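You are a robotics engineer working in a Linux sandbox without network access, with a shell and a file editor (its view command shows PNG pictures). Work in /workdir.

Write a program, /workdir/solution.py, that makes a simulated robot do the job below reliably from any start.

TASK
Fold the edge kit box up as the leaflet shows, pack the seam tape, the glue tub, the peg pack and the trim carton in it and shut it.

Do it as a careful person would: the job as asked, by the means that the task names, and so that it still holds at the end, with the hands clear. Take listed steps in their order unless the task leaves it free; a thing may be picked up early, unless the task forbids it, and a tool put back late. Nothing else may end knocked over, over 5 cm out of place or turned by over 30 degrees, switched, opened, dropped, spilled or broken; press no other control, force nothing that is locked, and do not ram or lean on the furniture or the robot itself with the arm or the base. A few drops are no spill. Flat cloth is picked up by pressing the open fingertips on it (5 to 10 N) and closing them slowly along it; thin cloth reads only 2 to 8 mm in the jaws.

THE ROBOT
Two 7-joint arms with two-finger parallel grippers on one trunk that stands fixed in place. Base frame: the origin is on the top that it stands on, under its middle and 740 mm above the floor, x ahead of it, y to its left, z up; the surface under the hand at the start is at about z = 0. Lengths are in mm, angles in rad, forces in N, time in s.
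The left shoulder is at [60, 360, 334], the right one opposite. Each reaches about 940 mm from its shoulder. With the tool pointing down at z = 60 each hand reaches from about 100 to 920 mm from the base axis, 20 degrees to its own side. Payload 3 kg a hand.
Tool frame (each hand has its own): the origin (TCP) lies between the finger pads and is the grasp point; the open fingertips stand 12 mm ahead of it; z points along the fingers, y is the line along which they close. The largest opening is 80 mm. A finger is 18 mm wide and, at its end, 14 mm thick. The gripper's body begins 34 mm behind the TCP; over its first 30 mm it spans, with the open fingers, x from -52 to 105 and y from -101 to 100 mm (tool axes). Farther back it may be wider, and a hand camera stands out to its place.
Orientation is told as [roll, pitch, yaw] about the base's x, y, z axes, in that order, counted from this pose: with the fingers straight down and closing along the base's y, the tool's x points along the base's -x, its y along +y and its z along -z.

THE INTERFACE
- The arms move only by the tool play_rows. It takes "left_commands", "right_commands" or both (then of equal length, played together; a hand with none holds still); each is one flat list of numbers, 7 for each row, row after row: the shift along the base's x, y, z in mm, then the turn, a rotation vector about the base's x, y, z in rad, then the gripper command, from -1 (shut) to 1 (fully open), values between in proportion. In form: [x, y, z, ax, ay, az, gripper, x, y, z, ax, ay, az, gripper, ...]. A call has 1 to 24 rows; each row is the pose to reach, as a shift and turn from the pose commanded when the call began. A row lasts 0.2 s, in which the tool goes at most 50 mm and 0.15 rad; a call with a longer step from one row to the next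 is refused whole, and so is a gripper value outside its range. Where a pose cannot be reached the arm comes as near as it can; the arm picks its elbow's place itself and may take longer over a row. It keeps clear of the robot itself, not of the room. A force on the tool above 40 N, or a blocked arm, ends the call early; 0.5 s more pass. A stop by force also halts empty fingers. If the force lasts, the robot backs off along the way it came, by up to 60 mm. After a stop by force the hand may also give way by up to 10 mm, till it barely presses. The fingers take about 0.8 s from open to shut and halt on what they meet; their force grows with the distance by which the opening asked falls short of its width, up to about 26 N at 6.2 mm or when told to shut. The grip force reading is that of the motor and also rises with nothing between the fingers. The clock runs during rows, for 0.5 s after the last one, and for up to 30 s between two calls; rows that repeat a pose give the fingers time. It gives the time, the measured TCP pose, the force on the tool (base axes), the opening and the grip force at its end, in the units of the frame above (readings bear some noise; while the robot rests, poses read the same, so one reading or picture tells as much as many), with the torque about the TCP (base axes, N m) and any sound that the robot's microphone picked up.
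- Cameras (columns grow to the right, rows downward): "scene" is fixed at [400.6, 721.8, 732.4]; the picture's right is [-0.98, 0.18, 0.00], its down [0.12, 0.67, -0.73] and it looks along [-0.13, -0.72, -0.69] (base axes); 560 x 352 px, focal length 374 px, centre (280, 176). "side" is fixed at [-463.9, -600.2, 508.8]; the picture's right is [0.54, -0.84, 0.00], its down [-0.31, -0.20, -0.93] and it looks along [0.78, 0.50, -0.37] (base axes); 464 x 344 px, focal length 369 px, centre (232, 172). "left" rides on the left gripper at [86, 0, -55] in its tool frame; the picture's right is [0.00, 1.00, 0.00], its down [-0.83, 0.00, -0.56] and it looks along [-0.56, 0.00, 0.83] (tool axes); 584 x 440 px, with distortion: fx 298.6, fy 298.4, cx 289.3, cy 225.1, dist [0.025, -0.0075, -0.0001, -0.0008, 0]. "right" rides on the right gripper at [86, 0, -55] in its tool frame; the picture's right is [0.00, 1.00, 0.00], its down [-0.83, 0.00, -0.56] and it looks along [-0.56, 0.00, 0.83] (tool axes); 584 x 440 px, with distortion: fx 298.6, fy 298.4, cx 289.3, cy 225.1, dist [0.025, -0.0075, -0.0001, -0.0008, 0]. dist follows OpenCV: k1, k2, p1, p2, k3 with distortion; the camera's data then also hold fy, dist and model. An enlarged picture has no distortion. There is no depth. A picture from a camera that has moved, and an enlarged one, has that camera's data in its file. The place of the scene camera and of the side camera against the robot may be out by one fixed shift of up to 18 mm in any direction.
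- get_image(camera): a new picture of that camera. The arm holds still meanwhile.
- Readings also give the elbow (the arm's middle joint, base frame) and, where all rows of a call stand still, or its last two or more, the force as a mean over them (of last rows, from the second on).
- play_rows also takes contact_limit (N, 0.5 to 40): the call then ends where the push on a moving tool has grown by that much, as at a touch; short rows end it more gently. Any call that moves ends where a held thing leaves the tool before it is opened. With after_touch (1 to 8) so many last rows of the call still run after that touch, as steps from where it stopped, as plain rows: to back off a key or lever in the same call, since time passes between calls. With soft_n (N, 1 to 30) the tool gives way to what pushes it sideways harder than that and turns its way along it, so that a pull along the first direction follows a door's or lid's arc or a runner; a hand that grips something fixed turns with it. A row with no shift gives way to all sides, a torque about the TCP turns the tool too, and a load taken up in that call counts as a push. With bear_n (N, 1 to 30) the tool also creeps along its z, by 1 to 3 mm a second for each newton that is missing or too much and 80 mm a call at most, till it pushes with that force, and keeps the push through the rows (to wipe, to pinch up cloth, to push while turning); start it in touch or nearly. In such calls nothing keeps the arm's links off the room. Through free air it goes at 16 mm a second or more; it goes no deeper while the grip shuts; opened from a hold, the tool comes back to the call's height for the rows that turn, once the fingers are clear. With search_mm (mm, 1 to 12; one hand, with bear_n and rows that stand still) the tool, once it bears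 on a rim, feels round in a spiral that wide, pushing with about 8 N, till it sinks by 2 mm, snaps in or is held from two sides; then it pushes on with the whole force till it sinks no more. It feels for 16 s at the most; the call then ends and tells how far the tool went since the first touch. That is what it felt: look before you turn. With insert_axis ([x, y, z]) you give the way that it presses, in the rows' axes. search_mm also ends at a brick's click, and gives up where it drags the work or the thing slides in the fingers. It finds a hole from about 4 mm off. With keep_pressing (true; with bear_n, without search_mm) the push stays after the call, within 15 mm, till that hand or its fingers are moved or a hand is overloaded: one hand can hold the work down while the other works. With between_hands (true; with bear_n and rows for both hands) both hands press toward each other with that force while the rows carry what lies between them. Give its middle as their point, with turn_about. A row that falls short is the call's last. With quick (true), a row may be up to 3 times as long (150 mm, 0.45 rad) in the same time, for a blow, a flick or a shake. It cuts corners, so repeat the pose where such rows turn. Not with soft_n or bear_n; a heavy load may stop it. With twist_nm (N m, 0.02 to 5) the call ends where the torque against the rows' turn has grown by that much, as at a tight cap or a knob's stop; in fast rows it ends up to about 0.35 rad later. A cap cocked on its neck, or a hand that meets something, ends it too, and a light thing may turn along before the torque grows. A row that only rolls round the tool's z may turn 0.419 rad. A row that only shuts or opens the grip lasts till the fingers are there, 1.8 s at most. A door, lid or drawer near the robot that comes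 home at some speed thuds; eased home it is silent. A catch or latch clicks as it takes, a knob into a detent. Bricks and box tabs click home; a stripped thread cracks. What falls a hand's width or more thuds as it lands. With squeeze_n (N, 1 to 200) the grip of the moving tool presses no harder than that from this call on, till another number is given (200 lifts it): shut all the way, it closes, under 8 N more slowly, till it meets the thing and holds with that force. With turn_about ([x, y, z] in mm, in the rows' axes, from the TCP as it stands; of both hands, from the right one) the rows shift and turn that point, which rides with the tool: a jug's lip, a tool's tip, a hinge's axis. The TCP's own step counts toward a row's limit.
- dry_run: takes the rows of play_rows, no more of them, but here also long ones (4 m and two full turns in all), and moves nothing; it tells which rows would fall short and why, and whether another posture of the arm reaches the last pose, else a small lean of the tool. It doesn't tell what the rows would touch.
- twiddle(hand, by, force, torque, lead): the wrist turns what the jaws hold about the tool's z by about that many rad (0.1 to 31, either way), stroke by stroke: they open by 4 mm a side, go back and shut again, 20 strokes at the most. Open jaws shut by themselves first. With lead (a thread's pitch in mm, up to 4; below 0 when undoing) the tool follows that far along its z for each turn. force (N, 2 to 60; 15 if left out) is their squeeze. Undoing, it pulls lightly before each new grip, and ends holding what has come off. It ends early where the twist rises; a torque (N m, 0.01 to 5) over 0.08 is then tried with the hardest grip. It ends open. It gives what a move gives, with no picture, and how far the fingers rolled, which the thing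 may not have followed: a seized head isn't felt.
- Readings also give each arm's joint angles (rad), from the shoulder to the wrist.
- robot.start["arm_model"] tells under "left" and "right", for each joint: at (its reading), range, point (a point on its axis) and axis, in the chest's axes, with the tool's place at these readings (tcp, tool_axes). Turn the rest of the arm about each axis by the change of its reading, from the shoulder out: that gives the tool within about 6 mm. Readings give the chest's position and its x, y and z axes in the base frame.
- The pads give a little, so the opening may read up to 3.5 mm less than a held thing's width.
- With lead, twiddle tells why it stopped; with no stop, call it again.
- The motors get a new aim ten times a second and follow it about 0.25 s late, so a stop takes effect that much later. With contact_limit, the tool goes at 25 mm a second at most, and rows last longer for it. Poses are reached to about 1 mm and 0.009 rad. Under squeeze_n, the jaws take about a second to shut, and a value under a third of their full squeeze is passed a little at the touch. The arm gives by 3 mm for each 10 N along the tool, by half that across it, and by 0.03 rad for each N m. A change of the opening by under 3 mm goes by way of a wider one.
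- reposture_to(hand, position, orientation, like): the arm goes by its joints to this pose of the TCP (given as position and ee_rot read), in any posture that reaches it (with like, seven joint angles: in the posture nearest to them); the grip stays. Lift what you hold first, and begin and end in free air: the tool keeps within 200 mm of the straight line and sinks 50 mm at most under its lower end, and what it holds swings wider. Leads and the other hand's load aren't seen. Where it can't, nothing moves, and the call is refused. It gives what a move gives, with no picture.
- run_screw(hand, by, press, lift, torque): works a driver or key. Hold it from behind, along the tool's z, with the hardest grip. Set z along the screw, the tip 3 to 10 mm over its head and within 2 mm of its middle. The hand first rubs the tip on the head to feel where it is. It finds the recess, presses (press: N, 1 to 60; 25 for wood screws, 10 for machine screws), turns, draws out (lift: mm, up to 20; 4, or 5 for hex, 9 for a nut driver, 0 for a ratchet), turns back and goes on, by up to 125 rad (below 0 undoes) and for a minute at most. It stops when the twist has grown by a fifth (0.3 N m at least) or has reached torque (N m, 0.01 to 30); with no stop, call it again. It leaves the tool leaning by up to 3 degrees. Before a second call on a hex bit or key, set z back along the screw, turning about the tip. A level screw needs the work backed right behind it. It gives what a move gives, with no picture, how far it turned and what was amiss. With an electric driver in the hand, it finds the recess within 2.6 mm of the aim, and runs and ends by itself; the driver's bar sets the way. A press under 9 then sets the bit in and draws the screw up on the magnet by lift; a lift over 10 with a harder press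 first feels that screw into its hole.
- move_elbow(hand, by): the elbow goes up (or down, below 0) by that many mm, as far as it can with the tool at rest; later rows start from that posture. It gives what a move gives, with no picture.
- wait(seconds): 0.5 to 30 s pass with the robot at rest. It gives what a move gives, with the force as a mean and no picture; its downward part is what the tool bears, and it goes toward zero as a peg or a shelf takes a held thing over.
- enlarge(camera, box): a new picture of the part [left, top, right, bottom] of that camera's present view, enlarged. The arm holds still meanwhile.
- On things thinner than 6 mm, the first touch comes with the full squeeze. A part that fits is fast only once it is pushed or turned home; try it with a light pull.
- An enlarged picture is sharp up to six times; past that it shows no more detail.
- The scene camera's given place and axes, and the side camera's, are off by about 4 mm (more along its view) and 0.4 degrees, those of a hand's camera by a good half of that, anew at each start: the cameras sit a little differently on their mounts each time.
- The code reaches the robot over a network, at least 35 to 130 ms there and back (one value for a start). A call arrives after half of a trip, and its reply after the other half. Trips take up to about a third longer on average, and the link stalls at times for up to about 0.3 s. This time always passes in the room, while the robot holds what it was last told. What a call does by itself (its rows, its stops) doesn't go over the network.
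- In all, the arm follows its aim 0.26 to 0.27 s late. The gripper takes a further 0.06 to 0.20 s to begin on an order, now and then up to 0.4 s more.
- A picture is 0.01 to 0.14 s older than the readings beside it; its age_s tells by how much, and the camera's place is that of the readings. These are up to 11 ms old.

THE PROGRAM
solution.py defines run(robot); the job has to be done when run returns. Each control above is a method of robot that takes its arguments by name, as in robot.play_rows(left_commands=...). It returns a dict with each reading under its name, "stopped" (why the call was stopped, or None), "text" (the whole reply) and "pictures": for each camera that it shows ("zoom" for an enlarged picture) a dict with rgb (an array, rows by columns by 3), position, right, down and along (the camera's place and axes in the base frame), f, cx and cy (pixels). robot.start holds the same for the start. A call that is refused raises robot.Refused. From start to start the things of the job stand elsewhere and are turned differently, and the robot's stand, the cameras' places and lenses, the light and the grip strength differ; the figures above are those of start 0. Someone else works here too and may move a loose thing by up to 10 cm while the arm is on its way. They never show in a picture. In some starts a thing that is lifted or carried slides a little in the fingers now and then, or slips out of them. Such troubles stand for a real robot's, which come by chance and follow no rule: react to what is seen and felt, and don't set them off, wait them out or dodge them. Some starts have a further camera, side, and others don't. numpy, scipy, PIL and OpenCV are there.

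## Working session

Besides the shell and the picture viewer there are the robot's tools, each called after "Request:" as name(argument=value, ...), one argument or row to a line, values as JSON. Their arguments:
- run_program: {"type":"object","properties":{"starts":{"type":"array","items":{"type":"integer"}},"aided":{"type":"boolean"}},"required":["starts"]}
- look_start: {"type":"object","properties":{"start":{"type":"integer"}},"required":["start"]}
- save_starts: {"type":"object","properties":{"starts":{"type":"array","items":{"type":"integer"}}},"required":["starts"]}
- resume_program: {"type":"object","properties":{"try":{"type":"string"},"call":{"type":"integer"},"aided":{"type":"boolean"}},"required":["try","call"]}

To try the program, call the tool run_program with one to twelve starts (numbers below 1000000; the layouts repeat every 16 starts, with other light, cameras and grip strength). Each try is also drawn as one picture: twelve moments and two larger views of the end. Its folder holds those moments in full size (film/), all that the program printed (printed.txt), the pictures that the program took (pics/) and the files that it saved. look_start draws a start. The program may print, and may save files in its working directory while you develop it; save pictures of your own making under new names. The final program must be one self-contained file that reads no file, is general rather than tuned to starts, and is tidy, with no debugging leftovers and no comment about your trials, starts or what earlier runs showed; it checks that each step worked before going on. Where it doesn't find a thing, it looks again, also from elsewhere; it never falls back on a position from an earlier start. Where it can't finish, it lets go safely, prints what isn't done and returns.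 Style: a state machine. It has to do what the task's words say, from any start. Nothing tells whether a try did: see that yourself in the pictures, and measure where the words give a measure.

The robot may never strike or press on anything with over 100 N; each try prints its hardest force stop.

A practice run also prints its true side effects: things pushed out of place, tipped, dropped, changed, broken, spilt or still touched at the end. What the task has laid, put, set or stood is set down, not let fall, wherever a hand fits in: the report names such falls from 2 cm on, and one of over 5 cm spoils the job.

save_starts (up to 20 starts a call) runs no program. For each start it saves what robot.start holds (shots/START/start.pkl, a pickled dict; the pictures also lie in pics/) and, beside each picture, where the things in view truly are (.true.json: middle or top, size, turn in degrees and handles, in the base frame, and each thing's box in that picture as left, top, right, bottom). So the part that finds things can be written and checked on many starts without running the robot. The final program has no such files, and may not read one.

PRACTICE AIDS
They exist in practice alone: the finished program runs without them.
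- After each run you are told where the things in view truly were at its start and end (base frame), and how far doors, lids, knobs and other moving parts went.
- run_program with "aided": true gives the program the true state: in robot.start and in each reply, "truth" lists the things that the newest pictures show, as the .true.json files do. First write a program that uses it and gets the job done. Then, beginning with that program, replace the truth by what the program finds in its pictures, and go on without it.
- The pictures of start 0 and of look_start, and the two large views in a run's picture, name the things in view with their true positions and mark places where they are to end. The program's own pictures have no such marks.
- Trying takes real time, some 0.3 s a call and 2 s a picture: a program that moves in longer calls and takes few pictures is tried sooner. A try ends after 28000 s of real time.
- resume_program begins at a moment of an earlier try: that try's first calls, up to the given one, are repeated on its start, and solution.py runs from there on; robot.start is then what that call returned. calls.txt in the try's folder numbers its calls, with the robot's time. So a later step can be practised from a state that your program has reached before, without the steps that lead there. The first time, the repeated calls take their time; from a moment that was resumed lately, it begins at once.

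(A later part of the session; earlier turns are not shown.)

Request:
run_program(
  starts=[224,225,226,227,228,229,230,231,232,233,234,243],
  aided=true,
)

```text
start 224: the program ran to its end; ended at 1180 s after 593 calls; force stops 0; side effects: none; picture: runs/090_start224/film.png
truly, at the start (base frame, mm): edge kit box middle [216.0, 85.0, 2.0], turned 27.0 degrees; seam tape middle [191.0, -189.0, 10.0], turned -6.0 degrees; edge kit box inside top [215.0, 87.0, 3.0], turned 27.0 degrees; glue tub middle [266.0, -281.0, 12.0], turned -82.0 degrees; peg pack middle [83.0, -235.0, 11.0], turned 92.0 degrees; trim carton middle [406.0, -227.0, 10.0], turned 148.0 degrees; box leaflet middle [580.0, 83.0, 133.0], turned -99.0 degrees; fabric bolt middle [464.0, -480.0, 20.0], turned -89.0 degrees; edge kit box right front ear middle [363.0, 40.0, 2.0], turned to -0.0 degrees (shut 90.0, open 0.0); edge kit box inner wall middle [289.0, -59.0, 2.0], turned to 0.0 degrees (shut 90.0, open 0.0); edge kit box wall top middle [276.0, -34.0, 2.0], turned to -0.0 degrees (shut 90.0, open 0.0); edge kit box front wall middle [264.0, -10.0, 2.0], turned to -0.0 degrees (shut 90.0, open 0.0); edge kit box right side middle [315.0, 135.0, 2.0], turned to 0.0 degrees (shut 90.0, open 0.0)
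truly, at the end (base frame, mm): edge kit box middle [316.0, -61.0, 2.0], turned -8.0 degrees; seam tape middle [370.0, -23.0, 13.0], turned -9.0 degrees; edge kit box inside top [316.0, -60.0, 3.0], turned -8.0 degrees; peg pack middle [263.0, -74.0, 14.0], turned 81.0 degrees; edge kit box wall top middle [304.0, -139.0, 51.0], turned to 90.1 degrees (shut 90.0, open 0.0); edge kit box front wall middle [304.0, -142.0, 26.0], turned to 89.4 degrees (shut 90.0, open 0.0); edge kit box inner wall middle [305.0, -135.0, 26.0], turned to 89.1 degrees (shut 90.0, open 0.0); edge kit box lid flap middle [305.0, -131.0, 26.0], turned to 85.6 degrees (shut 90.0, open 0.0); edge kit box right front ear middle [361.0, -147.0, 26.0], turned to 89.6 degrees (shut 90.0, open 0.0); edge kit box lid middle [317.0, -54.0, 48.0], turned to 94.1 degrees (shut 90.0, open 0.0); edge kit box left front ear middle [248.0, -131.0, 25.0], turned to 89.6 degrees (shut 90.0, open 0.0); edge kit box right lid wing middle [397.0, -69.0, 29.0], turned to 89.8 degrees (shut 90.0, open 0.0); edge kit box right side middle [401.0, -74.0, 26.0], turned to 89.8 degrees (shut 90.0, open 0.0); edge kit box left lid wing middle [235.0, -45.0, 29.0], turned to 90.2 degrees (shut 90.0, open 0.0); edge kit box left side middle [231.0, -49.0, 26.0], turned to 91.4 degrees (shut 90.0, open 0.0); edge kit box back wall middle [328.0, 21.0, 26.0], turned to 87.5 degrees (shut 90.0, open 0.0)
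truly, parts that move: edge kit box right front ear turns from 90 (shut) to 0 (open) degrees: -0 at the start, -35.3 to 140.1 on the way, 89.6 at the end; edge kit box inner wall turns from 90 (shut) to 0 (open) degrees: 0 at the start, 0 to 110.5 on the way, 89.1 at the end; edge kit box wall top turns from 90 (shut) to 0 (open) degrees: -0 at the start, -0 to 97.5 on the way, 90.1 at the end; edge kit box front wall turns from 90 (shut) to 0 (open) degrees: -0 at the start, -0 to 90.5 on the way, 89.4 at the end; edge kit box right side turns from 90 (shut) to 0 (open) degrees: 0 at the start, 0 to 148.5 on the way, 89.8 at the end; edge kit box right back ear turns from 90 (shut) to 0 (open) degrees: 0 at the start, -35.2 to 158.8 on the way, 90.9 at the end; edge kit box back wall turns from 90 (shut) to 0 (open) degrees: -0 at the start, -0.8 to 90.5 on the way, 87.5 at the end; edge kit box right lid wing turns from 90 (shut) to 0 (open) degrees: 0 at the start, 0 to 156.6 on the way, 89.8 at the end
The box is folded, packed and shut.

start 225: the program ran to its end; ended at 1206 s after 610 calls; force stops 0; side effects: none; picture: runs/090_start225/film.png
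truly, at the start (base frame, mm): edge kit box middle [246.0, -175.0, 2.0], turned 19.0 degrees; seam tape middle [248.0, -511.0, 10.0], turned 173.0 degrees; edge kit box inside top [245.0, -173.0, 3.0], turned 19.0 degrees; glue tub middle [141.0, -576.0, 12.0], turned -8.0 degrees; peg pack middle [412.0, -487.0, 11.0], turned 135.0 degrees; trim carton middle [255.0, -629.0, 10.0], turned 100.0 degrees; box leaflet middle [570.0, -217.0, 133.0], turned -91.0 degrees; edge kit box right back ear middle [316.0, -39.0, 2.0], turned to 0.0 degrees (shut 90.0, open 0.0); edge kit box right side middle [351.0, -138.0, 2.0], turned to 0.0 degrees (shut 90.0, open 0.0); edge kit box right lid wing middle [272.0, 57.0, 2.0], turned to 0.0 degrees (shut 90.0, open 0.0); edge kit box right front ear middle [386.0, -240.0, 2.0], turned to -0.0 degrees (shut 90.0, open 0.0); edge kit box back wall middle [211.0, -75.0, 2.0], turned to -0.0 degrees (shut 90.0, open 0.0); edge kit box lid middle [178.0, 21.0, 2.0], turned to 0.0 degrees (shut 90.0, open 0.0)
truly, at the end (base frame, mm): edge kit box middle [317.0, -62.0, 2.0], turned -8.0 degrees; seam tape middle [373.0, -20.0, 13.0], turned 172.0 degrees; edge kit box inside top [317.0, -60.0, 3.0], turned -8.0 degrees; glue tub middle [301.0, -10.0, 15.0], turned -13.0 degrees; peg pack middle [264.0, -75.0, 14.0], turned 82.0 degrees; trim carton middle [332.0, -87.0, 13.0], turned 82.0 degrees; edge kit box wall top middle [306.0, -139.0, 51.0], turned to 89.4 degrees (shut 90.0, open 0.0); edge kit box front wall middle [305.0, -143.0, 26.0], turned to 89.4 degrees (shut 90.0, open 0.0); edge kit box inner wall middle [306.0, -136.0, 26.0], turned to 89.8 degrees (shut 90.0, open 0.0); edge kit box lid flap middle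 [307.0, -131.0, 25.0], turned to 85.3 degrees (shut 90.0, open 0.0); edge kit box right front ear middle [363.0, -147.0, 26.0], turned to 89.6 degrees (shut 90.0, open 0.0); edge kit box lid middle [318.0, -55.0, 48.0], turned to 94.4 degrees (shut 90.0, open 0.0); edge kit box left front ear middle [250.0, -131.0, 25.0], turned to 89.6 degrees (shut 90.0, open 0.0); edge kit box right lid wing middle [399.0, -69.0, 29.0], turned to 89.9 degrees (shut 90.0, open 0.0); edge kit box right side middle [403.0, -74.0, 26.0], turned to 89.7 degrees (shut 90.0, open 0.0); edge kit box left lid wing middle [236.0, -46.0, 29.0], turned to 90.1 degrees (shut 90.0, open 0.0)
truly, parts that move: edge kit box right back ear turns from 90 (shut) to 0 (open) degrees: 0 at the start, -34.1 to 157.8 on the way, 90.2 at the end; edge kit box right side turns from 90 (shut) to 0 (open) degrees: 0 at the start, 0 to 148.2 on the way, 89.7 at the end; edge kit box right lid wing turns from 90 (shut) to 0 (open) degrees: 0 at the start, 0 to 157.2 on the way, 89.9 at the end; edge kit box right front ear turns from 90 (shut) to 0 (open) degrees: -0 at the start, -34.2 to 141.2 on the way, 89.6 at the end; edge kit box back wall turns from 90 (shut) to 0 (open) degrees: -0 at the start, -0.7 to 90.5 on the way, 87.5 at the end; edge kit box lid turns from 90 (shut) to 0 (open) degrees: 0 at the start, -1 to 94.4 on the way, 94.4 at the end; edge kit box inner wall turns from 90 (shut) to 0 (open) degrees: 0 at the start, 0 to 107.4 on the way, 89.8 at the end; edge kit box wall top turns from 90 (shut) to 0 (open) degrees: -0 at the start, -0 to 97.3 on the way, 89.4 at the end
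Could not clear the table: stopped in row 9 (right hand): the held thing left the tool; the commanded pose is now the measured one.
Could not clear the table: stopped in row 6 (right hand): the held thing left the tool; the commanded pose is now the measured one.
Could not pack the seam tape: stopped in row 11 (right hand): the held thing left the tool; the commanded pose is now the measured one.
The box is folded, packed and shut.

start 226: the program ran to its end; ended at 1194 s after 575 calls; force stops 0; side effects: none; picture: runs/090_start226/film.png
truly, at the start (base frame, mm): edge kit box middle [215.0, 113.0, 2.0], turned -25.0 degrees; seam tape middle [340.0, -171.0, 10.0], turned -112.0 degrees; edge kit box inside top [215.0, 114.0, 3.0], turned -25.0 degrees; glue tub middle [84.0, -198.0, 12.0], turned -74.0 degrees; peg pack middle [410.0, -301.0, 11.0], turned -171.0 degrees; trim carton middle [230.0, -270.0, 10.0], turned -180.0 degrees; box leaflet middle [577.0, 42.0, 133.0], turned -88.0 degrees; fabric bolt middle [464.0, -480.0, 20.0], turned -89.0 degrees; edge kit box right side middle [316.0, 67.0, 2.0], turned to 0.0 degrees (shut 90.0, open 0.0); edge kit box right back ear middle [359.0, 163.0, 2.0], turned to 0.0 degrees (shut 90.0, open 0.0); edge kit box right front ear middle [271.0, -31.0, 2.0], turned to -0.0 degrees (shut 90.0, open 0.0); edge kit box right lid wing middle [394.0, 262.0, 2.0], turned to 0.0 degrees (shut 90.0, open 0.0); edge kit box back wall middle [259.0, 209.0, 2.0], turned to -0.0 degrees (shut 90.0, open 0.0); edge kit box front wall middle [170.0, 16.0, 2.0], turned to -0.0 degrees (shut 90.0, open 0.0); edge kit box wall top middle [159.0, -9.0, 2.0], turned to -0.0 degrees (shut 90.0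, open 0.0); edge kit box inner wall middle [147.0, -34.0, 2.0], turned to 0.0 degrees (shut 90.0, open 0.0)
truly, at the end (base frame, mm): edge kit box middle [315.0, -60.0, 2.0], turned -9.0 degrees; seam tape middle [368.0, -24.0, 13.0], turned -129.0 degrees; edge kit box inside top [315.0, -58.0, 3.0], turned -9.0 degrees; glue tub middle [298.0, -8.0, 15.0], turned -83.0 degrees; trim carton middle [330.0, -83.0, 13.0], turned -99.0 degrees; edge kit box wall top middle [303.0, -137.0, 51.0], turned to 90.3 degrees (shut 90.0, open 0.0); edge kit box lid flap middle [304.0, -129.0, 28.0], turned to 86.3 degrees (shut 90.0, open 0.0); edge kit box front wall middle [303.0, -141.0, 26.0], turned to 89.4 degrees (shut 90.0, open 0.0); edge kit box inner wall middle [304.0, -134.0, 26.0], turned to 88.9 degrees (shut 90.0, open 0.0); edge kit box right front ear middle [360.0, -146.0, 26.0], turned to 89.6 degrees (shut 90.0, open 0.0); edge kit box lid middle [316.0, -53.0, 49.0], turned to 93.4 degrees (shut 90.0, open 0.0); edge kit box left front ear middle [247.0, -129.0, 25.0], turned to 89.6 degrees (shut 90.0, open 0.0); edge kit box right lid wing middle [397.0, -68.0, 30.0], turned to 89.6 degrees (shut 90.0, open 0.0); edge kit box right side middle [400.0, -73.0, 26.0], turned to 89.8 degrees (shut 90.0, open 0.0); edge kit box left lid wing middle [235.0, -43.0, 30.0], turned to 91.0 degrees (shut 90.0, open 0.0); edge kit box left side middle [230.0, -47.0, 26.0], turned to 91.4 degrees (shut 90.0, open 0.0)
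truly, parts that move: edge kit box right side turns from 90 (shut) to 0 (open) degrees: 0 at the start, 0 to 149.9 on the way, 89.8 at the end; edge kit box right back ear turns from 90 (shut) to 0 (open) degrees: 0 at the start, -41 to 158.4 on the way, 90.8 at the end; edge kit box right front ear turns from 90 (shut) to 0 (open) degrees: -0 at the start, -41.1 to 141 on the way, 89.6 at the end; edge kit box right lid wing turns from 90 (shut) to 0 (open) degrees: 0 at the start, 0 to 155.7 on the way, 89.6 at the end; edge kit box back wall turns from 90 (shut) to 0 (open) degrees: -0 at the start, -0.7 to 90.5 on the way, 87.5 at the end; edge kit box front wall turns from 90 (shut) to 0 (open) degrees: -0 at the start, -0 to 90.5 on the way, 89.4 at the end; edge kit box wall top turns from 90 (shut) to 0 (open) degrees: -0 at the start, -0 to 97.4 on the way, 90.3 at the end; edge kit box inner wall turns from 90 (shut) to 0 (open) degrees: 0 at the start, 0 to 108.3 on the way, 88.9 at the end
The box is folded, packed and shut.

start 227: the program ran to its end; ended at 1281 s after 616 calls; force stops 1, the hardest at 42 N; side effects: none; picture: runs/090_start227/film.png
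truly, at the start (base frame, mm): edge kit box middle [210.0, 135.0, 2.0], turned 2.0 degrees; seam tape middle [400.0, -66.0, 10.0], turned -66.0 degrees; edge kit box inside top [210.0, 136.0, 3.0], turned 2.0 degrees; glue tub middle [193.0, -132.0, 12.0], turned -114.0 degrees; peg pack middle [88.0, -177.0, 11.0], turned -46.0 degrees; trim carton middle [286.0, -130.0, 10.0], turned 150.0 degrees; fabric bolt middle [464.0, -380.0, 20.0], turned -89.0 degrees; box leaflet middle [596.0, 262.0, 133.0], turned -84.0 degrees; edge kit box right front ear middle [325.0, 31.0, 2.0], turned to -0.0 degrees (shut 90.0, open 0.0); edge kit box right side middle [321.0, 139.0, 2.0], turned to 0.0 degrees (shut 90.0, open 0.0); edge kit box right back ear middle [318.0, 244.0, 2.0], turned to 0.0 degrees (shut 90.0, open 0.0)
truly, at the end (base frame, mm): edge kit box middle [314.0, -64.0, 2.0], turned -8.0 degrees; seam tape middle [368.0, -30.0, 13.0], turned -98.0 degrees; edge kit box inside top [314.0, -63.0, 3.0], turned -8.0 degrees; glue tub middle [299.0, -13.0, 15.0], turned -139.0 degrees; peg pack middle [262.0, -78.0, 14.0], turned -98.0 degrees; trim carton middle [329.0, -91.0, 13.0], turned 81.0 degrees; edge kit box wall top middle [303.0, -142.0, 51.0], turned to 89.5 degrees (shut 90.0, open 0.0); edge kit box front wall middle [302.0, -145.0, 26.0], turned to 89.4 degrees (shut 90.0, open 0.0); edge kit box lid flap middle [304.0, -134.0, 28.0], turned to 86.1 degrees (shut 90.0, open 0.0); edge kit box inner wall middle [303.0, -138.0, 26.0], turned to 89.7 degrees (shut 90.0, open 0.0); edge kit box lid middle [315.0, -57.0, 49.0], turned to 93.6 degrees (shut 90.0, open 0.0); edge kit box right front ear middle [359.0, -150.0, 26.0], turned to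 89.6 degrees (shut 90.0, open 0.0); edge kit box left front ear middle [246.0, -134.0, 26.0], turned to 89.6 degrees (shut 90.0, open 0.0); edge kit box right lid wing middle [396.0, -72.0, 30.0], turned to 89.5 degrees (shut 90.0, open 0.0); edge kit box right side middle [400.0, -77.0, 26.0], turned to 90.0 degrees (shut 90.0, open 0.0); edge kit box left lid wing middle [234.0, -48.0, 30.0], turned to 90.9 degrees (shut 90.0, open 0.0)
truly, parts that move: edge kit box right front ear turns from 90 (shut) to 0 (open) degrees: -0 at the start, -38.6 to 142.7 on the way, 89.6 at the end; edge kit box right side turns from 90 (shut) to 0 (open) degrees: 0 at the start, 0 to 149.3 on the way, 90 at the end; edge kit box right back ear turns from 90 (shut) to 0 (open) degrees: 0 at the start, -38.5 to 158.7 on the way, 91.1 at the end; edge kit box back wall turns from 90 (shut) to 0 (open) degrees: -0 at the start, -1.1 to 90.5 on the way, 87.5 at the end; edge kit box right lid wing turns from 90 (shut) to 0 (open) degrees: 0 at the start, 0 to 156 on the way, 89.5 at the end; edge kit box front wall turns from 90 (shut) to 0 (open) degrees: -0 at the start, -0 to 90.9 on the way, 89.4 at the end; edge kit box wall top turns from 90 (shut) to 0 (open) degrees: -0 at the start, -0 to 97.4 on the way, 89.5 at the end; edge kit box inner wall turns from 90 (shut) to 0 (open) degrees: 0 at the start, -0.5 to 108.4 on the way, 89.7 at the end
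Could not fold up the left side: stopped in row 9 (right hand): the held thing left the tool; the commanded pose is now the measured one.
Could not roll and lock the front wall: stopped in row 19 (right hand): the force on the tool passed its limit at 42 N (the readings are from after the stop); the commanded pose is now the measured one.
The box is folded, packed and shut.

start 228: the program ran to its end; ended at 1196 s after 628 calls; force stops 0; side effects: none; picture: runs/090_start228/film.png
truly, at the start (base frame, mm): edge kit box middle [268.0, 132.0, 2.0], turned 17.0 degrees; seam tape middle [101.0, -47.0, 10.0], turned -33.0 degrees; edge kit box inside top [268.0, 134.0, 3.0], turned 17.0 degrees; glue tub middle [421.0, -131.0, 12.0], turned -4.0 degrees; peg pack middle [264.0, -192.0, 11.0], turned -54.0 degrees; trim carton middle [110.0, -186.0, 10.0], turned -32.0 degrees; box leaflet middle [546.0, 258.0, 133.0], turned -84.0 degrees; fabric bolt middle [414.0, -380.0, 20.0], turned -89.0 degrees; edge kit box right side middle [374.0, 166.0, 2.0], turned to 0.0 degrees (shut 90.0, open 0.0); edge kit box right front ear middle [407.0, 63.0, 2.0], turned to -0.0 degrees (shut 90.0, open 0.0); edge kit box right back ear middle [343.0, 267.0, 2.0], turned to 0.0 degrees (shut 90.0, open 0.0); edge kit box front wall middle [300.0, 31.0, 2.0], turned to -0.0 degrees (shut 90.0, open 0.0); edge kit box wall top middle [309.0, 4.0, 2.0], turned to -0.0 degrees (shut 90.0, open 0.0); edge kit box inner wall middle [317.0, -22.0, 2.0], turned to 0.0 degrees (shut 90.0, open 0.0); edge kit box right lid wing middle [301.0, 363.0, 2.0], turned to 0.0 degrees (shut 90.0, open 0.0); edge kit box back wall middle [236.0, 234.0, 2.0],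 turned to -0.0 degrees (shut 90.0, open 0.0)
truly, at the end (base frame, mm): edge kit box middle [314.0, -61.0, 2.0], turned -11.0 degrees; seam tape middle [371.0, -22.0, 13.0], turned -40.0 degrees; edge kit box inside top [314.0, -59.0, 3.0], turned -11.0 degrees; glue tub middle [452.0, -279.0, 12.0], turned -4.0 degrees; peg pack middle [529.0, -250.0, 11.0], turned -90.0 degrees; trim carton middle [498.0, -163.0, 10.0], turned -91.0 degrees; edge kit box lid flap middle [354.0, 141.0, 172.0], turned to 61.8 degrees (shut 90.0, open 0.0); edge kit box left lid wing middle [263.0, 105.0, 108.0], turned to 90.0 degrees (shut 90.0, open 0.0); edge kit box lid middle [346.0, 102.0, 94.0], turned to 9.6 degrees (shut 90.0, open 0.0); edge kit box wall top middle [299.0, -138.0, 51.0], turned to 89.3 degrees (shut 90.0, open 0.0); edge kit box right lid wing middle [424.0, 73.0, 108.0], turned to 89.6 degrees (shut 90.0, open 0.0); edge kit box front wall middle [298.0, -141.0, 26.0], turned to 89.4 degrees (shut 90.0, open 0.0); edge kit box inner wall middle [299.0, -134.0, 26.0], turned to 89.9 degrees (shut 90.0, open 0.0); edge kit box right front ear middle [355.0, -149.0, 26.0], turned to 89.6 degrees (shut 90.0, open 0.0); edge kit box left front ear middle [242.0, -127.0, 26.0], turned to 89.6 degrees (shut 90.0, open 0.0); edge kit box right side middle [399.0, -78.0, 26.0], turned to 90.1 degrees (shut 90.0, open 0.0)
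truly, parts that move: edge kit box right side turns from 90 (shut) to 0 (open) degrees: 0 at the start, 0 to 148.4 on the way, 90.1 at the end; edge kit box right front ear turns from 90 (shut) to 0 (open) degrees: -0 at the start, -35 to 140.5 on the way, 89.6 at the end; edge kit box right back ear turns from 90 (shut) to 0 (open) degrees: 0 at the start, -34.9 to 158.2 on the way, 89.6 at the end; edge kit box front wall turns from 90 (shut) to 0 (open) degrees: -0 at the start, -0 to 90.5 on the way, 89.4 at the end; edge kit box wall top turns from 90 (shut) to 0 (open) degrees: -0 at the start, -0 to 97.4 on the way, 89.3 at the end; edge kit box inner wall turns from 90 (shut) to 0 (open) degrees: 0 at the start, 0 to 106.7 on the way, 89.9 at the end; edge kit box right lid wing turns from 90 (shut) to 0 (open) degrees: 0 at the start, 0 to 155.8 on the way, 89.6 at the end; edge kit box back wall turns from 90 (shut) to 0 (open) degrees: -0 at the start, -0.7 to 42.2 on the way, 41.9 at the end
Could not clear the table: stopped in row 11 (right hand): the held thing left the tool; the commanded pose is now the measured one.
Could not clear the table: a finger came down on something beside the seam tape.
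Could not pack the glue tub: a finger came down on something beside the glue tub.
Could not pack the glue tub: a finger came down on something beside the glue tub.
Could not pack the glue tub: a finger came down on something beside the glue tub.
Could not pack the glue tub: a finger came down on something beside the glue tub.
Not done: pack the glue tub, pack the peg pack, pack the trim carton, shut the lid.

start 229: the program ran to its end; ended at 1164 s after 581 calls; force stops 0; side effects: none; picture: runs/090_start229/film.png
truly, at the start (base frame, mm): edge kit box middle [216.0, 161.0, 2.0], turned -8.0 degrees; seam tape middle [202.0, -117.0, 10.0], turned -103.0 degrees; edge kit box inside top [216.0, 163.0, 3.0], turned -8.0 degrees; glue tub middle [91.0, -244.0, 12.0], turned 95.0 degrees; peg pack middle [491.0, -75.0, 11.0], turned -17.0 degrees; trim carton middle [363.0, -182.0, 10.0], turned -42.0 degrees; box leaflet middle [585.0, 271.0, 133.0], turned -90.0 degrees; fabric bolt middle [464.0, -380.0, 20.0], turned -89.0 degrees; edge kit box right side middle [326.0, 147.0, 2.0], turned to 0.0 degrees (shut 90.0, open 0.0); edge kit box right back ear middle [340.0, 252.0, 2.0], turned to 0.0 degrees (shut 90.0, open 0.0); edge kit box right front ear middle [312.0, 40.0, 2.0], turned to -0.0 degrees (shut 90.0, open 0.0); edge kit box right lid wing middle [344.0, 357.0, 2.0], turned to 0.0 degrees (shut 90.0, open 0.0); edge kit box back wall middle [230.0, 267.0, 2.0], turned to -0.0 degrees (shut 90.0, open 0.0); edge kit box lid middle [243.0, 367.0, 2.0], turned to 0.0 degrees (shut 90.0, open 0.0); edge kit box front wall middle [202.0, 56.0, 2.0], turned to -0.0 degrees (shut 90.0, open 0.0)
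truly, at the end (base frame, mm): edge kit box middle [315.0, -65.0, 2.0], turned -8.0 degrees; seam tape middle [371.0, -25.0, 13.0], turned -99.0 degrees; glue tub middle [299.0, -14.0, 15.0], turned 87.0 degrees; trim carton middle [329.0, -92.0, 13.0], turned -98.0 degrees; edge kit box wall top middle [304.0, -143.0, 51.0], turned to 90.4 degrees (shut 90.0, open 0.0); edge kit box front wall middle [303.0, -146.0, 26.0], turned to 89.4 degrees (shut 90.0, open 0.0); edge kit box inner wall middle [304.0, -139.0, 26.0], turned to 88.8 degrees (shut 90.0, open 0.0); edge kit box lid flap middle [305.0, -135.0, 26.0], turned to 85.6 degrees (shut 90.0, open 0.0); edge kit box lid middle [316.0, -58.0, 48.0], turned to 94.1 degrees (shut 90.0, open 0.0); edge kit box left front ear middle [247.0, -135.0, 26.0], turned to 89.6 degrees (shut 90.0, open 0.0); edge kit box right lid wing middle [397.0, -73.0, 29.0], turned to 90.1 degrees (shut 90.0, open 0.0); edge kit box right side middle [401.0, -78.0, 26.0], turned to 89.7 degrees (shut 90.0, open 0.0); edge kit box left lid wing middle [235.0, -49.0, 29.0], turned to 90.1 degrees (shut 90.0, open 0.0); edge kit box left side middle [229.0, -53.0, 26.0], turned to 89.8 degrees (shut 90.0, open 0.0); edge kit box back wall middle [327.0, 16.0, 26.0], turned to 87.5 degrees (shut 90.0, open 0.0); edge kit box right back ear middle [385.0, 4.0, 26.0], turned to 89.4 degrees (shut 90.0, open 0.0)
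truly, parts that move: edge kit box right side turns from 90 (shut) to 0 (open) degrees: 0 at the start, 0 to 149.1 on the way, 89.7 at the end; edge kit box right back ear turns from 90 (shut) to 0 (open) degrees: 0 at the start, -37.7 to 158.1 on the way, 89.4 at the end; edge kit box right front ear turns from 90 (shut) to 0 (open) degrees: -0 at the start, -37.8 to 140.6 on the way, 89.6 at the end; edge kit box right lid wing turns from 90 (shut) to 0 (open) degrees: 0 at the start, 0 to 156 on the way, 90.1 at the end; edge kit box back wall turns from 90 (shut) to 0 (open) degrees: -0 at the start, -0.5 to 90.5 on the way, 87.5 at the end; edge kit box lid turns from 90 (shut) to 0 (open) degrees: 0 at the start, -0.8 to 94.1 on the way, 94.1 at the end; edge kit box front wall turns from 90 (shut) to 0 (open) degrees: -0 at the start, -0 to 90.5 on the way, 89.4 at the end; edge kit box wall top turns from 90 (shut) to 0 (open) degrees: -0 at the start, -0 to 97.5 on the way, 90.4 at the end
The box is folded, packed and shut.

start 230: the program ran to its end; ended at 1189 s after 587 calls; force stops 0; side effects: none; picture: runs/090_start230/film.png
truly, at the start (base frame, mm): edge kit box middle [248.0, -240.0, 2.0], turned 24.0 degrees; seam tape middle [192.0, -581.0, 10.0], turned 39.0 degrees; edge kit box inside top [247.0, -238.0, 3.0], turned 24.0 degrees; glue tub middle [450.0, -432.0, 12.0], turned -145.0 degrees; peg pack middle [79.0, -573.0, 11.0], turned -171.0 degrees; trim carton middle [317.0, -471.0, 10.0], turned -146.0 degrees; box leaflet middle [600.0, -224.0, 133.0], turned -91.0 degrees; edge kit box right side middle [350.0, -195.0, 2.0], turned to 0.0 degrees (shut 90.0, open 0.0); edge kit box right back ear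 middle [307.0, -98.0, 2.0], turned to 0.0 degrees (shut 90.0, open 0.0); edge kit box right front ear middle [393.0, -293.0, 2.0], turned to -0.0 degrees (shut 90.0, open 0.0)
truly, at the end (base frame, mm): edge kit box middle [313.0, -64.0, 2.0], turned -9.0 degrees; edge kit box inside top [313.0, -62.0, 3.0], turned -9.0 degrees; glue tub middle [298.0, -12.0, 15.0], turned -110.0 degrees; peg pack middle [260.0, -77.0, 14.0], turned -99.0 degrees; trim carton middle [328.0, -89.0, 13.0], turned -99.0 degrees; edge kit box wall top middle [300.0, -141.0, 51.0], turned to 89.4 degrees (shut 90.0, open 0.0); edge kit box lid flap middle [302.0, -133.0, 28.0], turned to 86.2 degrees (shut 90.0, open 0.0); edge kit box front wall middle [300.0, -144.0, 26.0], turned to 89.4 degrees (shut 90.0, open 0.0); edge kit box inner wall middle [301.0, -137.0, 26.0], turned to 89.8 degrees (shut 90.0, open 0.0); edge kit box lid middle [314.0, -57.0, 49.0], turned to 93.4 degrees (shut 90.0, open 0.0); edge kit box right front ear middle [357.0, -150.0, 26.0], turned to 89.6 degrees (shut 90.0, open 0.0); edge kit box left front ear middle [244.0, -131.0, 26.0], turned to 89.6 degrees (shut 90.0, open 0.0); edge kit box right lid wing middle [395.0, -73.0, 30.0], turned to 89.5 degrees (shut 90.0, open 0.0); edge kit box right side middle [398.0, -78.0, 26.0], turned to 89.7 degrees (shut 90.0, open 0.0); edge kit box left lid wing middle [233.0, -46.0, 30.0], turned to 90.0 degrees (shut 90.0, open 0.0); edge kit box left side middle [228.0, -49.0, 26.0], turned to 89.9 degrees (shut 90.0, open 0.0)
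truly, parts that move: edge kit box right side turns from 90 (shut) to 0 (open) degrees: 0 at the start, 0 to 147.4 on the way, 89.7 at the end; edge kit box right back ear turns from 90 (shut) to 0 (open) degrees: 0 at the start, -30.4 to 160.3 on the way, 91.9 at the end; edge kit box right front ear turns from 90 (shut) to 0 (open) degrees: -0 at the start, -30.4 to 141 on the way, 89.6 at the end; edge kit box front wall turns from 90 (shut) to 0 (open) degrees: -0 at the start, -0 to 90.5 on the way, 89.4 at the end; edge kit box wall top turns from 90 (shut) to 0 (open) degrees: -0 at the start, -0 to 97.5 on the way, 89.4 at the end; edge kit box inner wall turns from 90 (shut) to 0 (open) degrees: 0 at the start, 0 to 108.2 on the way, 89.8 at the end; edge kit box right lid wing turns from 90 (shut) to 0 (open) degrees: 0 at the start, 0 to 156.5 on the way, 89.5 at the end; edge kit box left front ear turns from 90 (shut) to 0 (open) degrees: -0 at the start, -40 to 141.3 on the way, 89.6 at the end
Could not pack the peg pack: the peg pack is not between the fingers.
The box is folded, packed and shut.

start 231: the program ran to its end; ended at 1082 s after 544 calls; force stops 0; side effects: none; picture: runs/090_start231/film.png
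truly, at the start (base frame, mm): edge kit box middle [325.0, 174.0, 2.0], turned 36.0 degrees; seam tape middle [364.0, -192.0, 10.0], turned -130.0 degrees; edge kit box inside top [324.0, 175.0, 3.0], turned 36.0 degrees; glue tub middle [245.0, -118.0, 12.0], turned 60.0 degrees; peg pack middle [118.0, -54.0, 11.0], turned 159.0 degrees; trim carton middle [212.0, -17.0, 10.0], turned 72.0 degrees; box leaflet middle [608.0, 180.0, 133.0], turned -90.0 degrees; edge kit box right front ear middle [478.0, 153.0, 2.0], turned to -0.0 degrees (shut 90.0, open 0.0); edge kit box right side middle [414.0, 240.0, 2.0], turned to 0.0 degrees (shut 90.0, open 0.0); fabric bolt middle [464.0, -380.0, 20.0], turned -89.0 degrees; edge kit box right back ear middle [351.0, 325.0, 2.0], turned to 0.0 degrees (shut 90.0, open 0.0); edge kit box inner wall middle [420.0, 44.0, 2.0], turned to 0.0 degrees (shut 90.0, open 0.0); edge kit box front wall middle [388.0, 88.0, 2.0], turned to -0.0 degrees (shut 90.0, open 0.0); edge kit box wall top middle [404.0, 66.0, 2.0], turned to -0.0 degrees (shut 90.0, open 0.0); edge kit box left front ear middle [299.0, 22.0, 2.0], turned to -0.0 degrees (shut 90.0, open 0.0); edge kit box back wall middle [262.0, 259.0, 2.0], turned to -0.0 degrees (shut 90.0, open 0.0)
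truly, at the end (base frame, mm): edge kit box middle [313.0, -64.0, 2.0], turned -9.0 degrees; edge kit box inside top [313.0, -63.0, 3.0], turned -9.0 degrees; glue tub middle [296.0, -12.0, 15.0], turned 52.0 degrees; peg pack middle [259.0, -79.0, 14.0], turned 81.0 degrees; trim carton middle [326.0, -90.0, 13.0], turned 81.0 degrees; edge kit box wall top middle [301.0, -142.0, 51.0], turned to 90.1 degrees (shut 90.0, open 0.0); edge kit box front wall middle [300.0, -145.0, 26.0], turned to 89.4 degrees (shut 90.0, open 0.0); edge kit box inner wall middle [301.0, -138.0, 26.0], turned to 89.1 degrees (shut 90.0, open 0.0); edge kit box lid flap middle [302.0, -134.0, 24.0], turned to 85.0 degrees (shut 90.0, open 0.0); edge kit box right front ear middle [357.0, -151.0, 26.0], turned to 89.6 degrees (shut 90.0, open 0.0); edge kit box lid middle [314.0, -57.0, 48.0], turned to 94.7 degrees (shut 90.0, open 0.0); edge kit box left front ear middle [244.0, -133.0, 26.0], turned to 89.6 degrees (shut 90.0, open 0.0); edge kit box right lid wing middle [395.0, -73.0, 29.0], turned to 89.6 degrees (shut 90.0, open 0.0); edge kit box right side middle [398.0, -78.0, 26.0], turned to 89.6 degrees (shut 90.0, open 0.0); edge kit box left lid wing middle [233.0, -47.0, 29.0], turned to 90.9 degrees (shut 90.0, open 0.0); edge kit box left side middle [227.0, -51.0, 26.0], turned to 89.9 degrees (shut 90.0, open 0.0)
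truly, parts that move: edge kit box right front ear turns from 90 (shut) to 0 (open) degrees: -0 at the start, -35 to 141.2 on the way, 89.6 at the end; edge kit box right side turns from 90 (shut) to 0 (open) degrees: 0 at the start, 0 to 148.4 on the way, 89.6 at the end; edge kit box right back ear turns from 90 (shut) to 0 (open) degrees: 0 at the start, -35 to 156.8 on the way, 89.3 at the end; edge kit box inner wall turns from 90 (shut) to 0 (open) degrees: 0 at the start, 0 to 107.5 on the way, 89.1 at the end; edge kit box front wall turns from 90 (shut) to 0 (open) degrees: -0 at the start, -0 to 90.5 on the way, 89.4 at the end; edge kit box wall top turns from 90 (shut) to 0 (open) degrees: -0 at the start, -0 to 98 on the way, 90.1 at the end; edge kit box left front ear turns from 90 (shut) to 0 (open) degrees: -0 at the start, -27.6 to 143.9 on the way, 89.6 at the end; edge kit box back wall turns from 90 (shut) to 0 (open) degrees: -0 at the start, -0.4 to 90.5 on the way, 87.6 at the end
The box is folded, packed and shut.

start 232: the program ran to its end; ended at 1258 s after 607 calls; force stops 0; side effects: none; picture: runs/090_start232/film.png
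truly, at the start (base frame, mm): edge kit box middle [211.0, 160.0, 2.0], turned 6.0 degrees; seam tape middle [334.0, -270.0, 10.0], turned -30.0 degrees; edge kit box inside top [210.0, 161.0, 3.0], turned 6.0 degrees; glue tub middle [98.0, -51.0, 12.0], turned 179.0 degrees; peg pack middle [213.0, -150.0, 11.0], turned 180.0 degrees; trim carton middle [59.0, -200.0, 10.0], turned -179.0 degrees; box leaflet middle [567.0, 170.0, 133.0], turned -90.0 degrees; fabric bolt middle [414.0, -430.0, 20.0], turned -89.0 degrees; edge kit box right front ear middle [333.0, 65.0, 2.0], turned to -0.0 degrees (shut 90.0, open 0.0); edge kit box right side middle [321.0, 172.0, 2.0], turned to 0.0 degrees (shut 90.0, open 0.0); edge kit box right back ear middle [309.0, 277.0, 2.0], turned to 0.0 degrees (shut 90.0, open 0.0)
truly, at the end (base frame, mm): edge kit box middle [319.0, -60.0, 2.0], turned -10.0 degrees; seam tape middle [374.0, -25.0, 13.0], turned -40.0 degrees; edge kit box inside top [319.0, -59.0, 3.0], turned -10.0 degrees; glue tub middle [305.0, -9.0, 15.0], turned 170.0 degrees; peg pack middle [267.0, -70.0, 14.0], turned -100.0 degrees; trim carton middle [333.0, -86.0, 13.0], turned -99.0 degrees; edge kit box wall top middle [306.0, -138.0, 51.0], turned to 90.0 degrees (shut 90.0, open 0.0); edge kit box front wall middle [305.0, -141.0, 26.0], turned to 89.4 degrees (shut 90.0, open 0.0); edge kit box inner wall middle [306.0, -134.0, 26.0], turned to 89.2 degrees (shut 90.0, open 0.0); edge kit box lid flap middle [307.0, -129.0, 27.0], turned to 85.8 degrees (shut 90.0, open 0.0); edge kit box right front ear middle [362.0, -147.0, 26.0], turned to 89.6 degrees (shut 90.0, open 0.0); edge kit box lid middle [320.0, -53.0, 49.0], turned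 to 93.9 degrees (shut 90.0, open 0.0); edge kit box left front ear middle [250.0, -128.0, 25.0], turned to 89.6 degrees (shut 90.0, open 0.0); edge kit box right lid wing middle [400.0, -70.0, 30.0], turned to 89.9 degrees (shut 90.0, open 0.0); edge kit box right side middle [404.0, -75.0, 26.0], turned to 89.6 degrees (shut 90.0, open 0.0); edge kit box left lid wing middle [239.0, -42.0, 30.0], turned to 90.6 degrees (shut 90.0, open 0.0)
truly, parts that move: edge kit box right front ear turns from 90 (shut) to 0 (open) degrees: -0 at the start, -31.9 to 143 on the way, 89.6 at the end; edge kit box right side turns from 90 (shut) to 0 (open) degrees: 0 at the start, 0 to 147.7 on the way, 89.6 at the end; edge kit box right back ear turns from 90 (shut) to 0 (open) degrees: 0 at the start, -31.9 to 159.2 on the way, 91.3 at the end; edge kit box front wall turns from 90 (shut) to 0 (open) degrees: -0 at the start, -0 to 90.5 on the way, 89.4 at the end; edge kit box wall top turns from 90 (shut) to 0 (open) degrees: -0 at the start, -0 to 97.5 on the way, 90 at the end; edge kit box inner wall turns from 90 (shut) to 0 (open) degrees: 0 at the start, 0 to 107.1 on the way, 89.2 at the end; edge kit box back wall turns from 90 (shut) to 0 (open) degrees: -0 at the start, -0.5 to 90.5 on the way, 87.5 at the end; edge kit box right lid wing turns from 90 (shut) to 0 (open) degrees: 0 at the start, 0 to 157.8 on the way, 89.9 at the end
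The box is folded, packed and shut.

start 233: the program ran to its end; ended at 1207 s after 595 calls; force stops 0; side effects: none; picture: runs/090_start233/film.png
truly, at the start (base frame, mm): edge kit box middle [355.0, 158.0, 2.0], turned -9.0 degrees; seam tape middle [393.0, -189.0, 10.0], turned 35.0 degrees; edge kit box inside top [355.0, 160.0, 3.0], turned -9.0 degrees; glue tub middle [332.0, -286.0, 12.0], turned 26.0 degrees; peg pack middle [301.0, -153.0, 11.0], turned 79.0 degrees; trim carton middle [148.0, -3.0, 10.0], turned 108.0 degrees; box leaflet middle [594.0, 137.0, 133.0], turned -96.0 degrees; fabric bolt middle [464.0, -430.0, 20.0], turned -89.0 degrees; edge kit box right side middle [465.0, 141.0, 2.0], turned to 0.0 degrees (shut 90.0, open 0.0); edge kit box right back ear middle [481.0, 246.0, 2.0], turned to 0.0 degrees (shut 90.0, open 0.0); edge kit box right front ear middle [449.0, 35.0, 2.0], turned to -0.0 degrees (shut 90.0, open 0.0); edge kit box back wall middle [371.0, 263.0, 2.0], turned to -0.0 degrees (shut 90.0, open 0.0); edge kit box right lid wing middle [487.0, 351.0, 2.0], turned to 0.0 degrees (shut 90.0, open 0.0); edge kit box front wall middle [339.0, 53.0, 2.0], turned to -0.0 degrees (shut 90.0, open 0.0); edge kit box wall top middle [335.0, 25.0, 2.0], turned to -0.0 degrees (shut 90.0, open 0.0); edge kit box inner wall middle [331.0, -2.0, 2.0], turned to 0.0 degrees (shut 90.0, open 0.0)
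truly, at the end (base frame, mm): edge kit box middle [316.0, -61.0, 2.0], turned -9.0 degrees; seam tape middle [372.0, -24.0, 13.0], turned 21.0 degrees; edge kit box inside top [316.0, -59.0, 3.0], turned -9.0 degrees; glue tub middle [301.0, -8.0, 15.0], turned 18.0 degrees; peg pack middle [263.0, -72.0, 14.0], turned 81.0 degrees; trim carton middle [332.0, -86.0, 13.0], turned 82.0 degrees; edge kit box wall top middle [304.0, -138.0, 51.0], turned to 90.0 degrees (shut 90.0, open 0.0); edge kit box front wall middle [304.0, -141.0, 26.0], turned to 89.4 degrees (shut 90.0, open 0.0); edge kit box inner wall middle [305.0, -134.0, 26.0], turned to 89.2 degrees (shut 90.0, open 0.0); edge kit box lid flap middle [305.0, -130.0, 26.0], turned to 85.6 degrees (shut 90.0, open 0.0); edge kit box right front ear middle [361.0, -147.0, 26.0], turned to 89.6 degrees (shut 90.0, open 0.0); edge kit box lid middle [317.0, -54.0, 48.0], turned to 94.1 degrees (shut 90.0, open 0.0); edge kit box left front ear middle [248.0, -129.0, 25.0], turned to 89.6 degrees (shut 90.0, open 0.0); edge kit box right lid wing middle [398.0, -69.0, 29.0], turned to 89.9 degrees (shut 90.0, open 0.0); edge kit box right side middle [402.0, -74.0, 26.0], turned to 89.8 degrees (shut 90.0, open 0.0); edge kit box left lid wing middle [236.0, -44.0, 29.0], turned to 90.8 degrees (shut 90.0, open 0.0)
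truly, parts that move: edge kit box right side turns from 90 (shut) to 0 (open) degrees: 0 at the start, 0 to 148.1 on the way, 89.8 at the end; edge kit box right back ear turns from 90 (shut) to 0 (open) degrees: 0 at the start, -33.5 to 158.6 on the way, 90.8 at the end; edge kit box right front ear turns from 90 (shut) to 0 (open) degrees: -0 at the start, -33.6 to 140.3 on the way, 89.6 at the end; edge kit box back wall turns from 90 (shut) to 0 (open) degrees: -0 at the start, -0.4 to 90.5 on the way, 87.5 at the end; edge kit box right lid wing turns from 90 (shut) to 0 (open) degrees: 0 at the start, 0 to 155.6 on the way, 89.9 at the end; edge kit box front wall turns from 90 (shut) to 0 (open) degrees: -0 at the start, -0 to 90.5 on the way, 89.4 at the end; edge kit box wall top turns from 90 (shut) to 0 (open) degrees: -0 at the start, -0 to 97.3 on the way, 90 at the end; edge kit box inner wall turns from 90 (shut) to 0 (open) degrees: 0 at the start, 0 to 109.4 on the way, 89.2 at the end
Could not clear the table: a finger came down on something beside the seam tape.
The box is folded, packed and shut.

start 234: the program ran to its end; ended at 1173 s after 590 calls; force stops 0; side effects: none; picture: runs/090_start234/film.png
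truly, at the start (base frame, mm): edge kit box middle [215.0, 172.0, 2.0], turned -2.0 degrees; seam tape middle [43.0, -121.0, 10.0], turned 37.0 degrees; edge kit box inside top [215.0, 174.0, 3.0], turned -2.0 degrees; glue tub middle [254.0, -109.0, 12.0], turned -107.0 degrees; peg pack middle [298.0, -269.0, 11.0], turned -113.0 degrees; trim carton middle [3.0, -223.0, 10.0], turned 152.0 degrees; box leaflet middle [520.0, 246.0, 133.0], turned -80.0 degrees; fabric bolt middle [414.0, -430.0, 20.0], turned -89.0 degrees; edge kit box right back ear middle [329.0, 275.0, 2.0], turned to 0.0 degrees (shut 90.0, open 0.0); edge kit box right side middle [326.0, 169.0, 2.0], turned to 0.0 degrees (shut 90.0, open 0.0); edge kit box right front ear middle [322.0, 61.0, 2.0], turned to -0.0 degrees (shut 90.0, open 0.0); edge kit box right lid wing middle [322.0, 380.0, 2.0], turned to 0.0 degrees (shut 90.0, open 0.0)
truly, at the end (base frame, mm): edge kit box middle [315.0, -64.0, 2.0], turned -10.0 degrees; seam tape middle [370.0, -29.0, 13.0], turned 20.0 degrees; edge kit box inside top [316.0, -62.0, 3.0], turned -10.0 degrees; glue tub middle [299.0, -12.0, 15.0], turned -117.0 degrees; peg pack middle [262.0, -75.0, 14.0], turned -100.0 degrees; trim carton middle [328.0, -89.0, 13.0], turned 80.0 degrees; edge kit box wall top middle [301.0, -141.0, 51.0], turned to 90.8 degrees (shut 90.0, open 0.0); edge kit box front wall middle [301.0, -144.0, 26.0], turned to 89.4 degrees (shut 90.0, open 0.0); edge kit box inner wall middle [302.0, -137.0, 26.0], turned to 88.4 degrees (shut 90.0, open 0.0); edge kit box lid flap middle [303.0, -133.0, 26.0], turned to 85.5 degrees (shut 90.0, open 0.0); edge kit box right front ear middle [358.0, -151.0, 26.0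], turned to 89.6 degrees (shut 90.0, open 0.0); edge kit box lid middle [317.0, -57.0, 48.0], turned to 94.2 degrees (shut 90.0, open 0.0); edge kit box left front ear middle [245.0, -131.0, 26.0], turned to 89.6 degrees (shut 90.0, open 0.0); edge kit box right lid wing middle [397.0, -74.0, 29.0], turned to 89.6 degrees (shut 90.0, open 0.0); edge kit box right side middle [401.0, -79.0, 26.0], turned to 89.6 degrees (shut 90.0, open 0.0); edge kit box left lid wing middle [235.0, -45.0, 29.0], turned to 90.3 degrees (shut 90.0, open 0.0)
truly, parts that move: edge kit box right back ear turns from 90 (shut) to 0 (open) degrees: 0 at the start, -45.5 to 156.8 on the way, 90 at the end; edge kit box right side turns from 90 (shut) to 0 (open) degrees: 0 at the start, 0 to 151 on the way, 89.6 at the end; edge kit box right front ear turns from 90 (shut) to 0 (open) degrees: -0 at the start, -45.5 to 142.1 on the way, 89.6 at the end; edge kit box right lid wing turns from 90 (shut) to 0 (open) degrees: 0 at the start, 0 to 156.7 on the way, 89.6 at the end; edge kit box front wall turns from 90 (shut) to 0 (open) degrees: -0 at the start, -0 to 90.6 on the way, 89.4 at the end; edge kit box wall top turns from 90 (shut) to 0 (open) degrees: -0 at the start, -0 to 97.3 on the way, 90.8 at the end; edge kit box back wall turns from 90 (shut) to 0 (open) degrees: -0 at the start, -0.4 to 90.5 on the way, 87.5 at the end; edge kit box inner wall turns from 90 (shut) to 0 (open) degrees: 0 at the start, 0 to 103.6 on the way, 88.4 at the end
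The box is folded, packed and shut.

start 243: the program ran to its end; ended at 1232 s after 601 calls; force stops 0; side effects: none; picture: runs/090_start243/film.png
truly, at the start (base frame, mm): edge kit box middle [210.0, 135.0, 2.0], turned 2.0 degrees; seam tape middle [400.0, -66.0, 10.0], turned -66.0 degrees; edge kit box inside top [210.0, 136.0, 3.0], turned 2.0 degrees; glue tub middle [193.0, -132.0, 12.0], turned -114.0 degrees; peg pack middle [88.0, -177.0, 11.0], turned -46.0 degrees; trim carton middle [286.0, -130.0, 10.0], turned 150.0 degrees; box leaflet middle [596.0, 262.0, 133.0], turned -84.0 degrees; fabric bolt middle [464.0, -380.0, 20.0], turned -89.0 degrees; edge kit box right back ear middle [318.0, 244.0, 2.0], turned to 0.0 degrees (shut 90.0, open 0.0); edge kit box right side middle [321.0, 139.0, 2.0], turned to 0.0 degrees (shut 90.0, open 0.0); edge kit box right front ear middle [325.0, 31.0, 2.0], turned to -0.0 degrees (shut 90.0, open 0.0); edge kit box right lid wing middle [304.0, 349.0, 2.0], turned to 0.0 degrees (shut 90.0, open 0.0)
truly, at the end (base frame, mm): edge kit box middle [313.0, -63.0, 2.0], turned -10.0 degrees; seam tape middle [369.0, -22.0, 13.0], turned -40.0 degrees; edge kit box inside top [314.0, -61.0, 3.0], turned -10.0 degrees; glue tub middle [297.0, -13.0, 15.0], turned -142.0 degrees; peg pack middle [260.0, -73.0, 14.0], turned -100.0 degrees; trim carton middle [327.0, -89.0, 13.0], turned 81.0 degrees; edge kit box wall top middle [300.0, -140.0, 51.0], turned to 90.5 degrees (shut 90.0, open 0.0); edge kit box lid flap middle [302.0, -132.0, 28.0], turned to 86.4 degrees (shut 90.0, open 0.0); edge kit box front wall middle [300.0, -143.0, 26.0], turned to 89.4 degrees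 (shut 90.0, open 0.0); edge kit box inner wall middle [301.0, -136.0, 26.0], turned to 88.6 degrees (shut 90.0, open 0.0); edge kit box right front ear middle [357.0, -150.0, 26.0], turned to 89.6 degrees (shut 90.0, open 0.0); edge kit box lid middle [315.0, -56.0, 49.0], turned to 93.3 degrees (shut 90.0, open 0.0); edge kit box left front ear middle [244.0, -130.0, 26.0], turned to 89.6 degrees (shut 90.0, open 0.0); edge kit box right lid wing middle [395.0, -72.0, 31.0], turned to 89.9 degrees (shut 90.0, open 0.0); edge kit box right side middle [399.0, -77.0, 26.0], turned to 89.6 degrees (shut 90.0, open 0.0); edge kit box left lid wing middle [233.0, -45.0, 31.0], turned to 90.2 degrees (shut 90.0, open 0.0)
truly, parts that move: edge kit box right back ear turns from 90 (shut) to 0 (open) degrees: 0 at the start, -31 to 156.2 on the way, 90 at the end; edge kit box right side turns from 90 (shut) to 0 (open) degrees: 0 at the start, 0 to 147.5 on the way, 89.6 at the end; edge kit box right front ear turns from 90 (shut) to 0 (open) degrees: -0 at the start, -31.1 to 140.9 on the way, 89.6 at the end; edge kit box right lid wing turns from 90 (shut) to 0 (open) degrees: 0 at the start, 0 to 157.4 on the way, 89.9 at the end; edge kit box back wall turns from 90 (shut) to 0 (open) degrees: -0 at the start, -0.3 to 90.5 on the way, 87.5 at the end; edge kit box front wall turns from 90 (shut) to 0 (open) degrees: -0 at the start, -0 to 90.5 on the way, 89.4 at the end; edge kit box wall top turns from 90 (shut) to 0 (open) degrees: -0 at the start, -0 to 97.4 on the way, 90.5 at the end; edge kit box inner wall turns from 90 (shut) to 0 (open) degrees: 0 at the start, 0 to 105.9 on the way, 88.6 at the end
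Could not clear the table: the glue tub is not between the fingers.
The box is folded, packed and shut.
```

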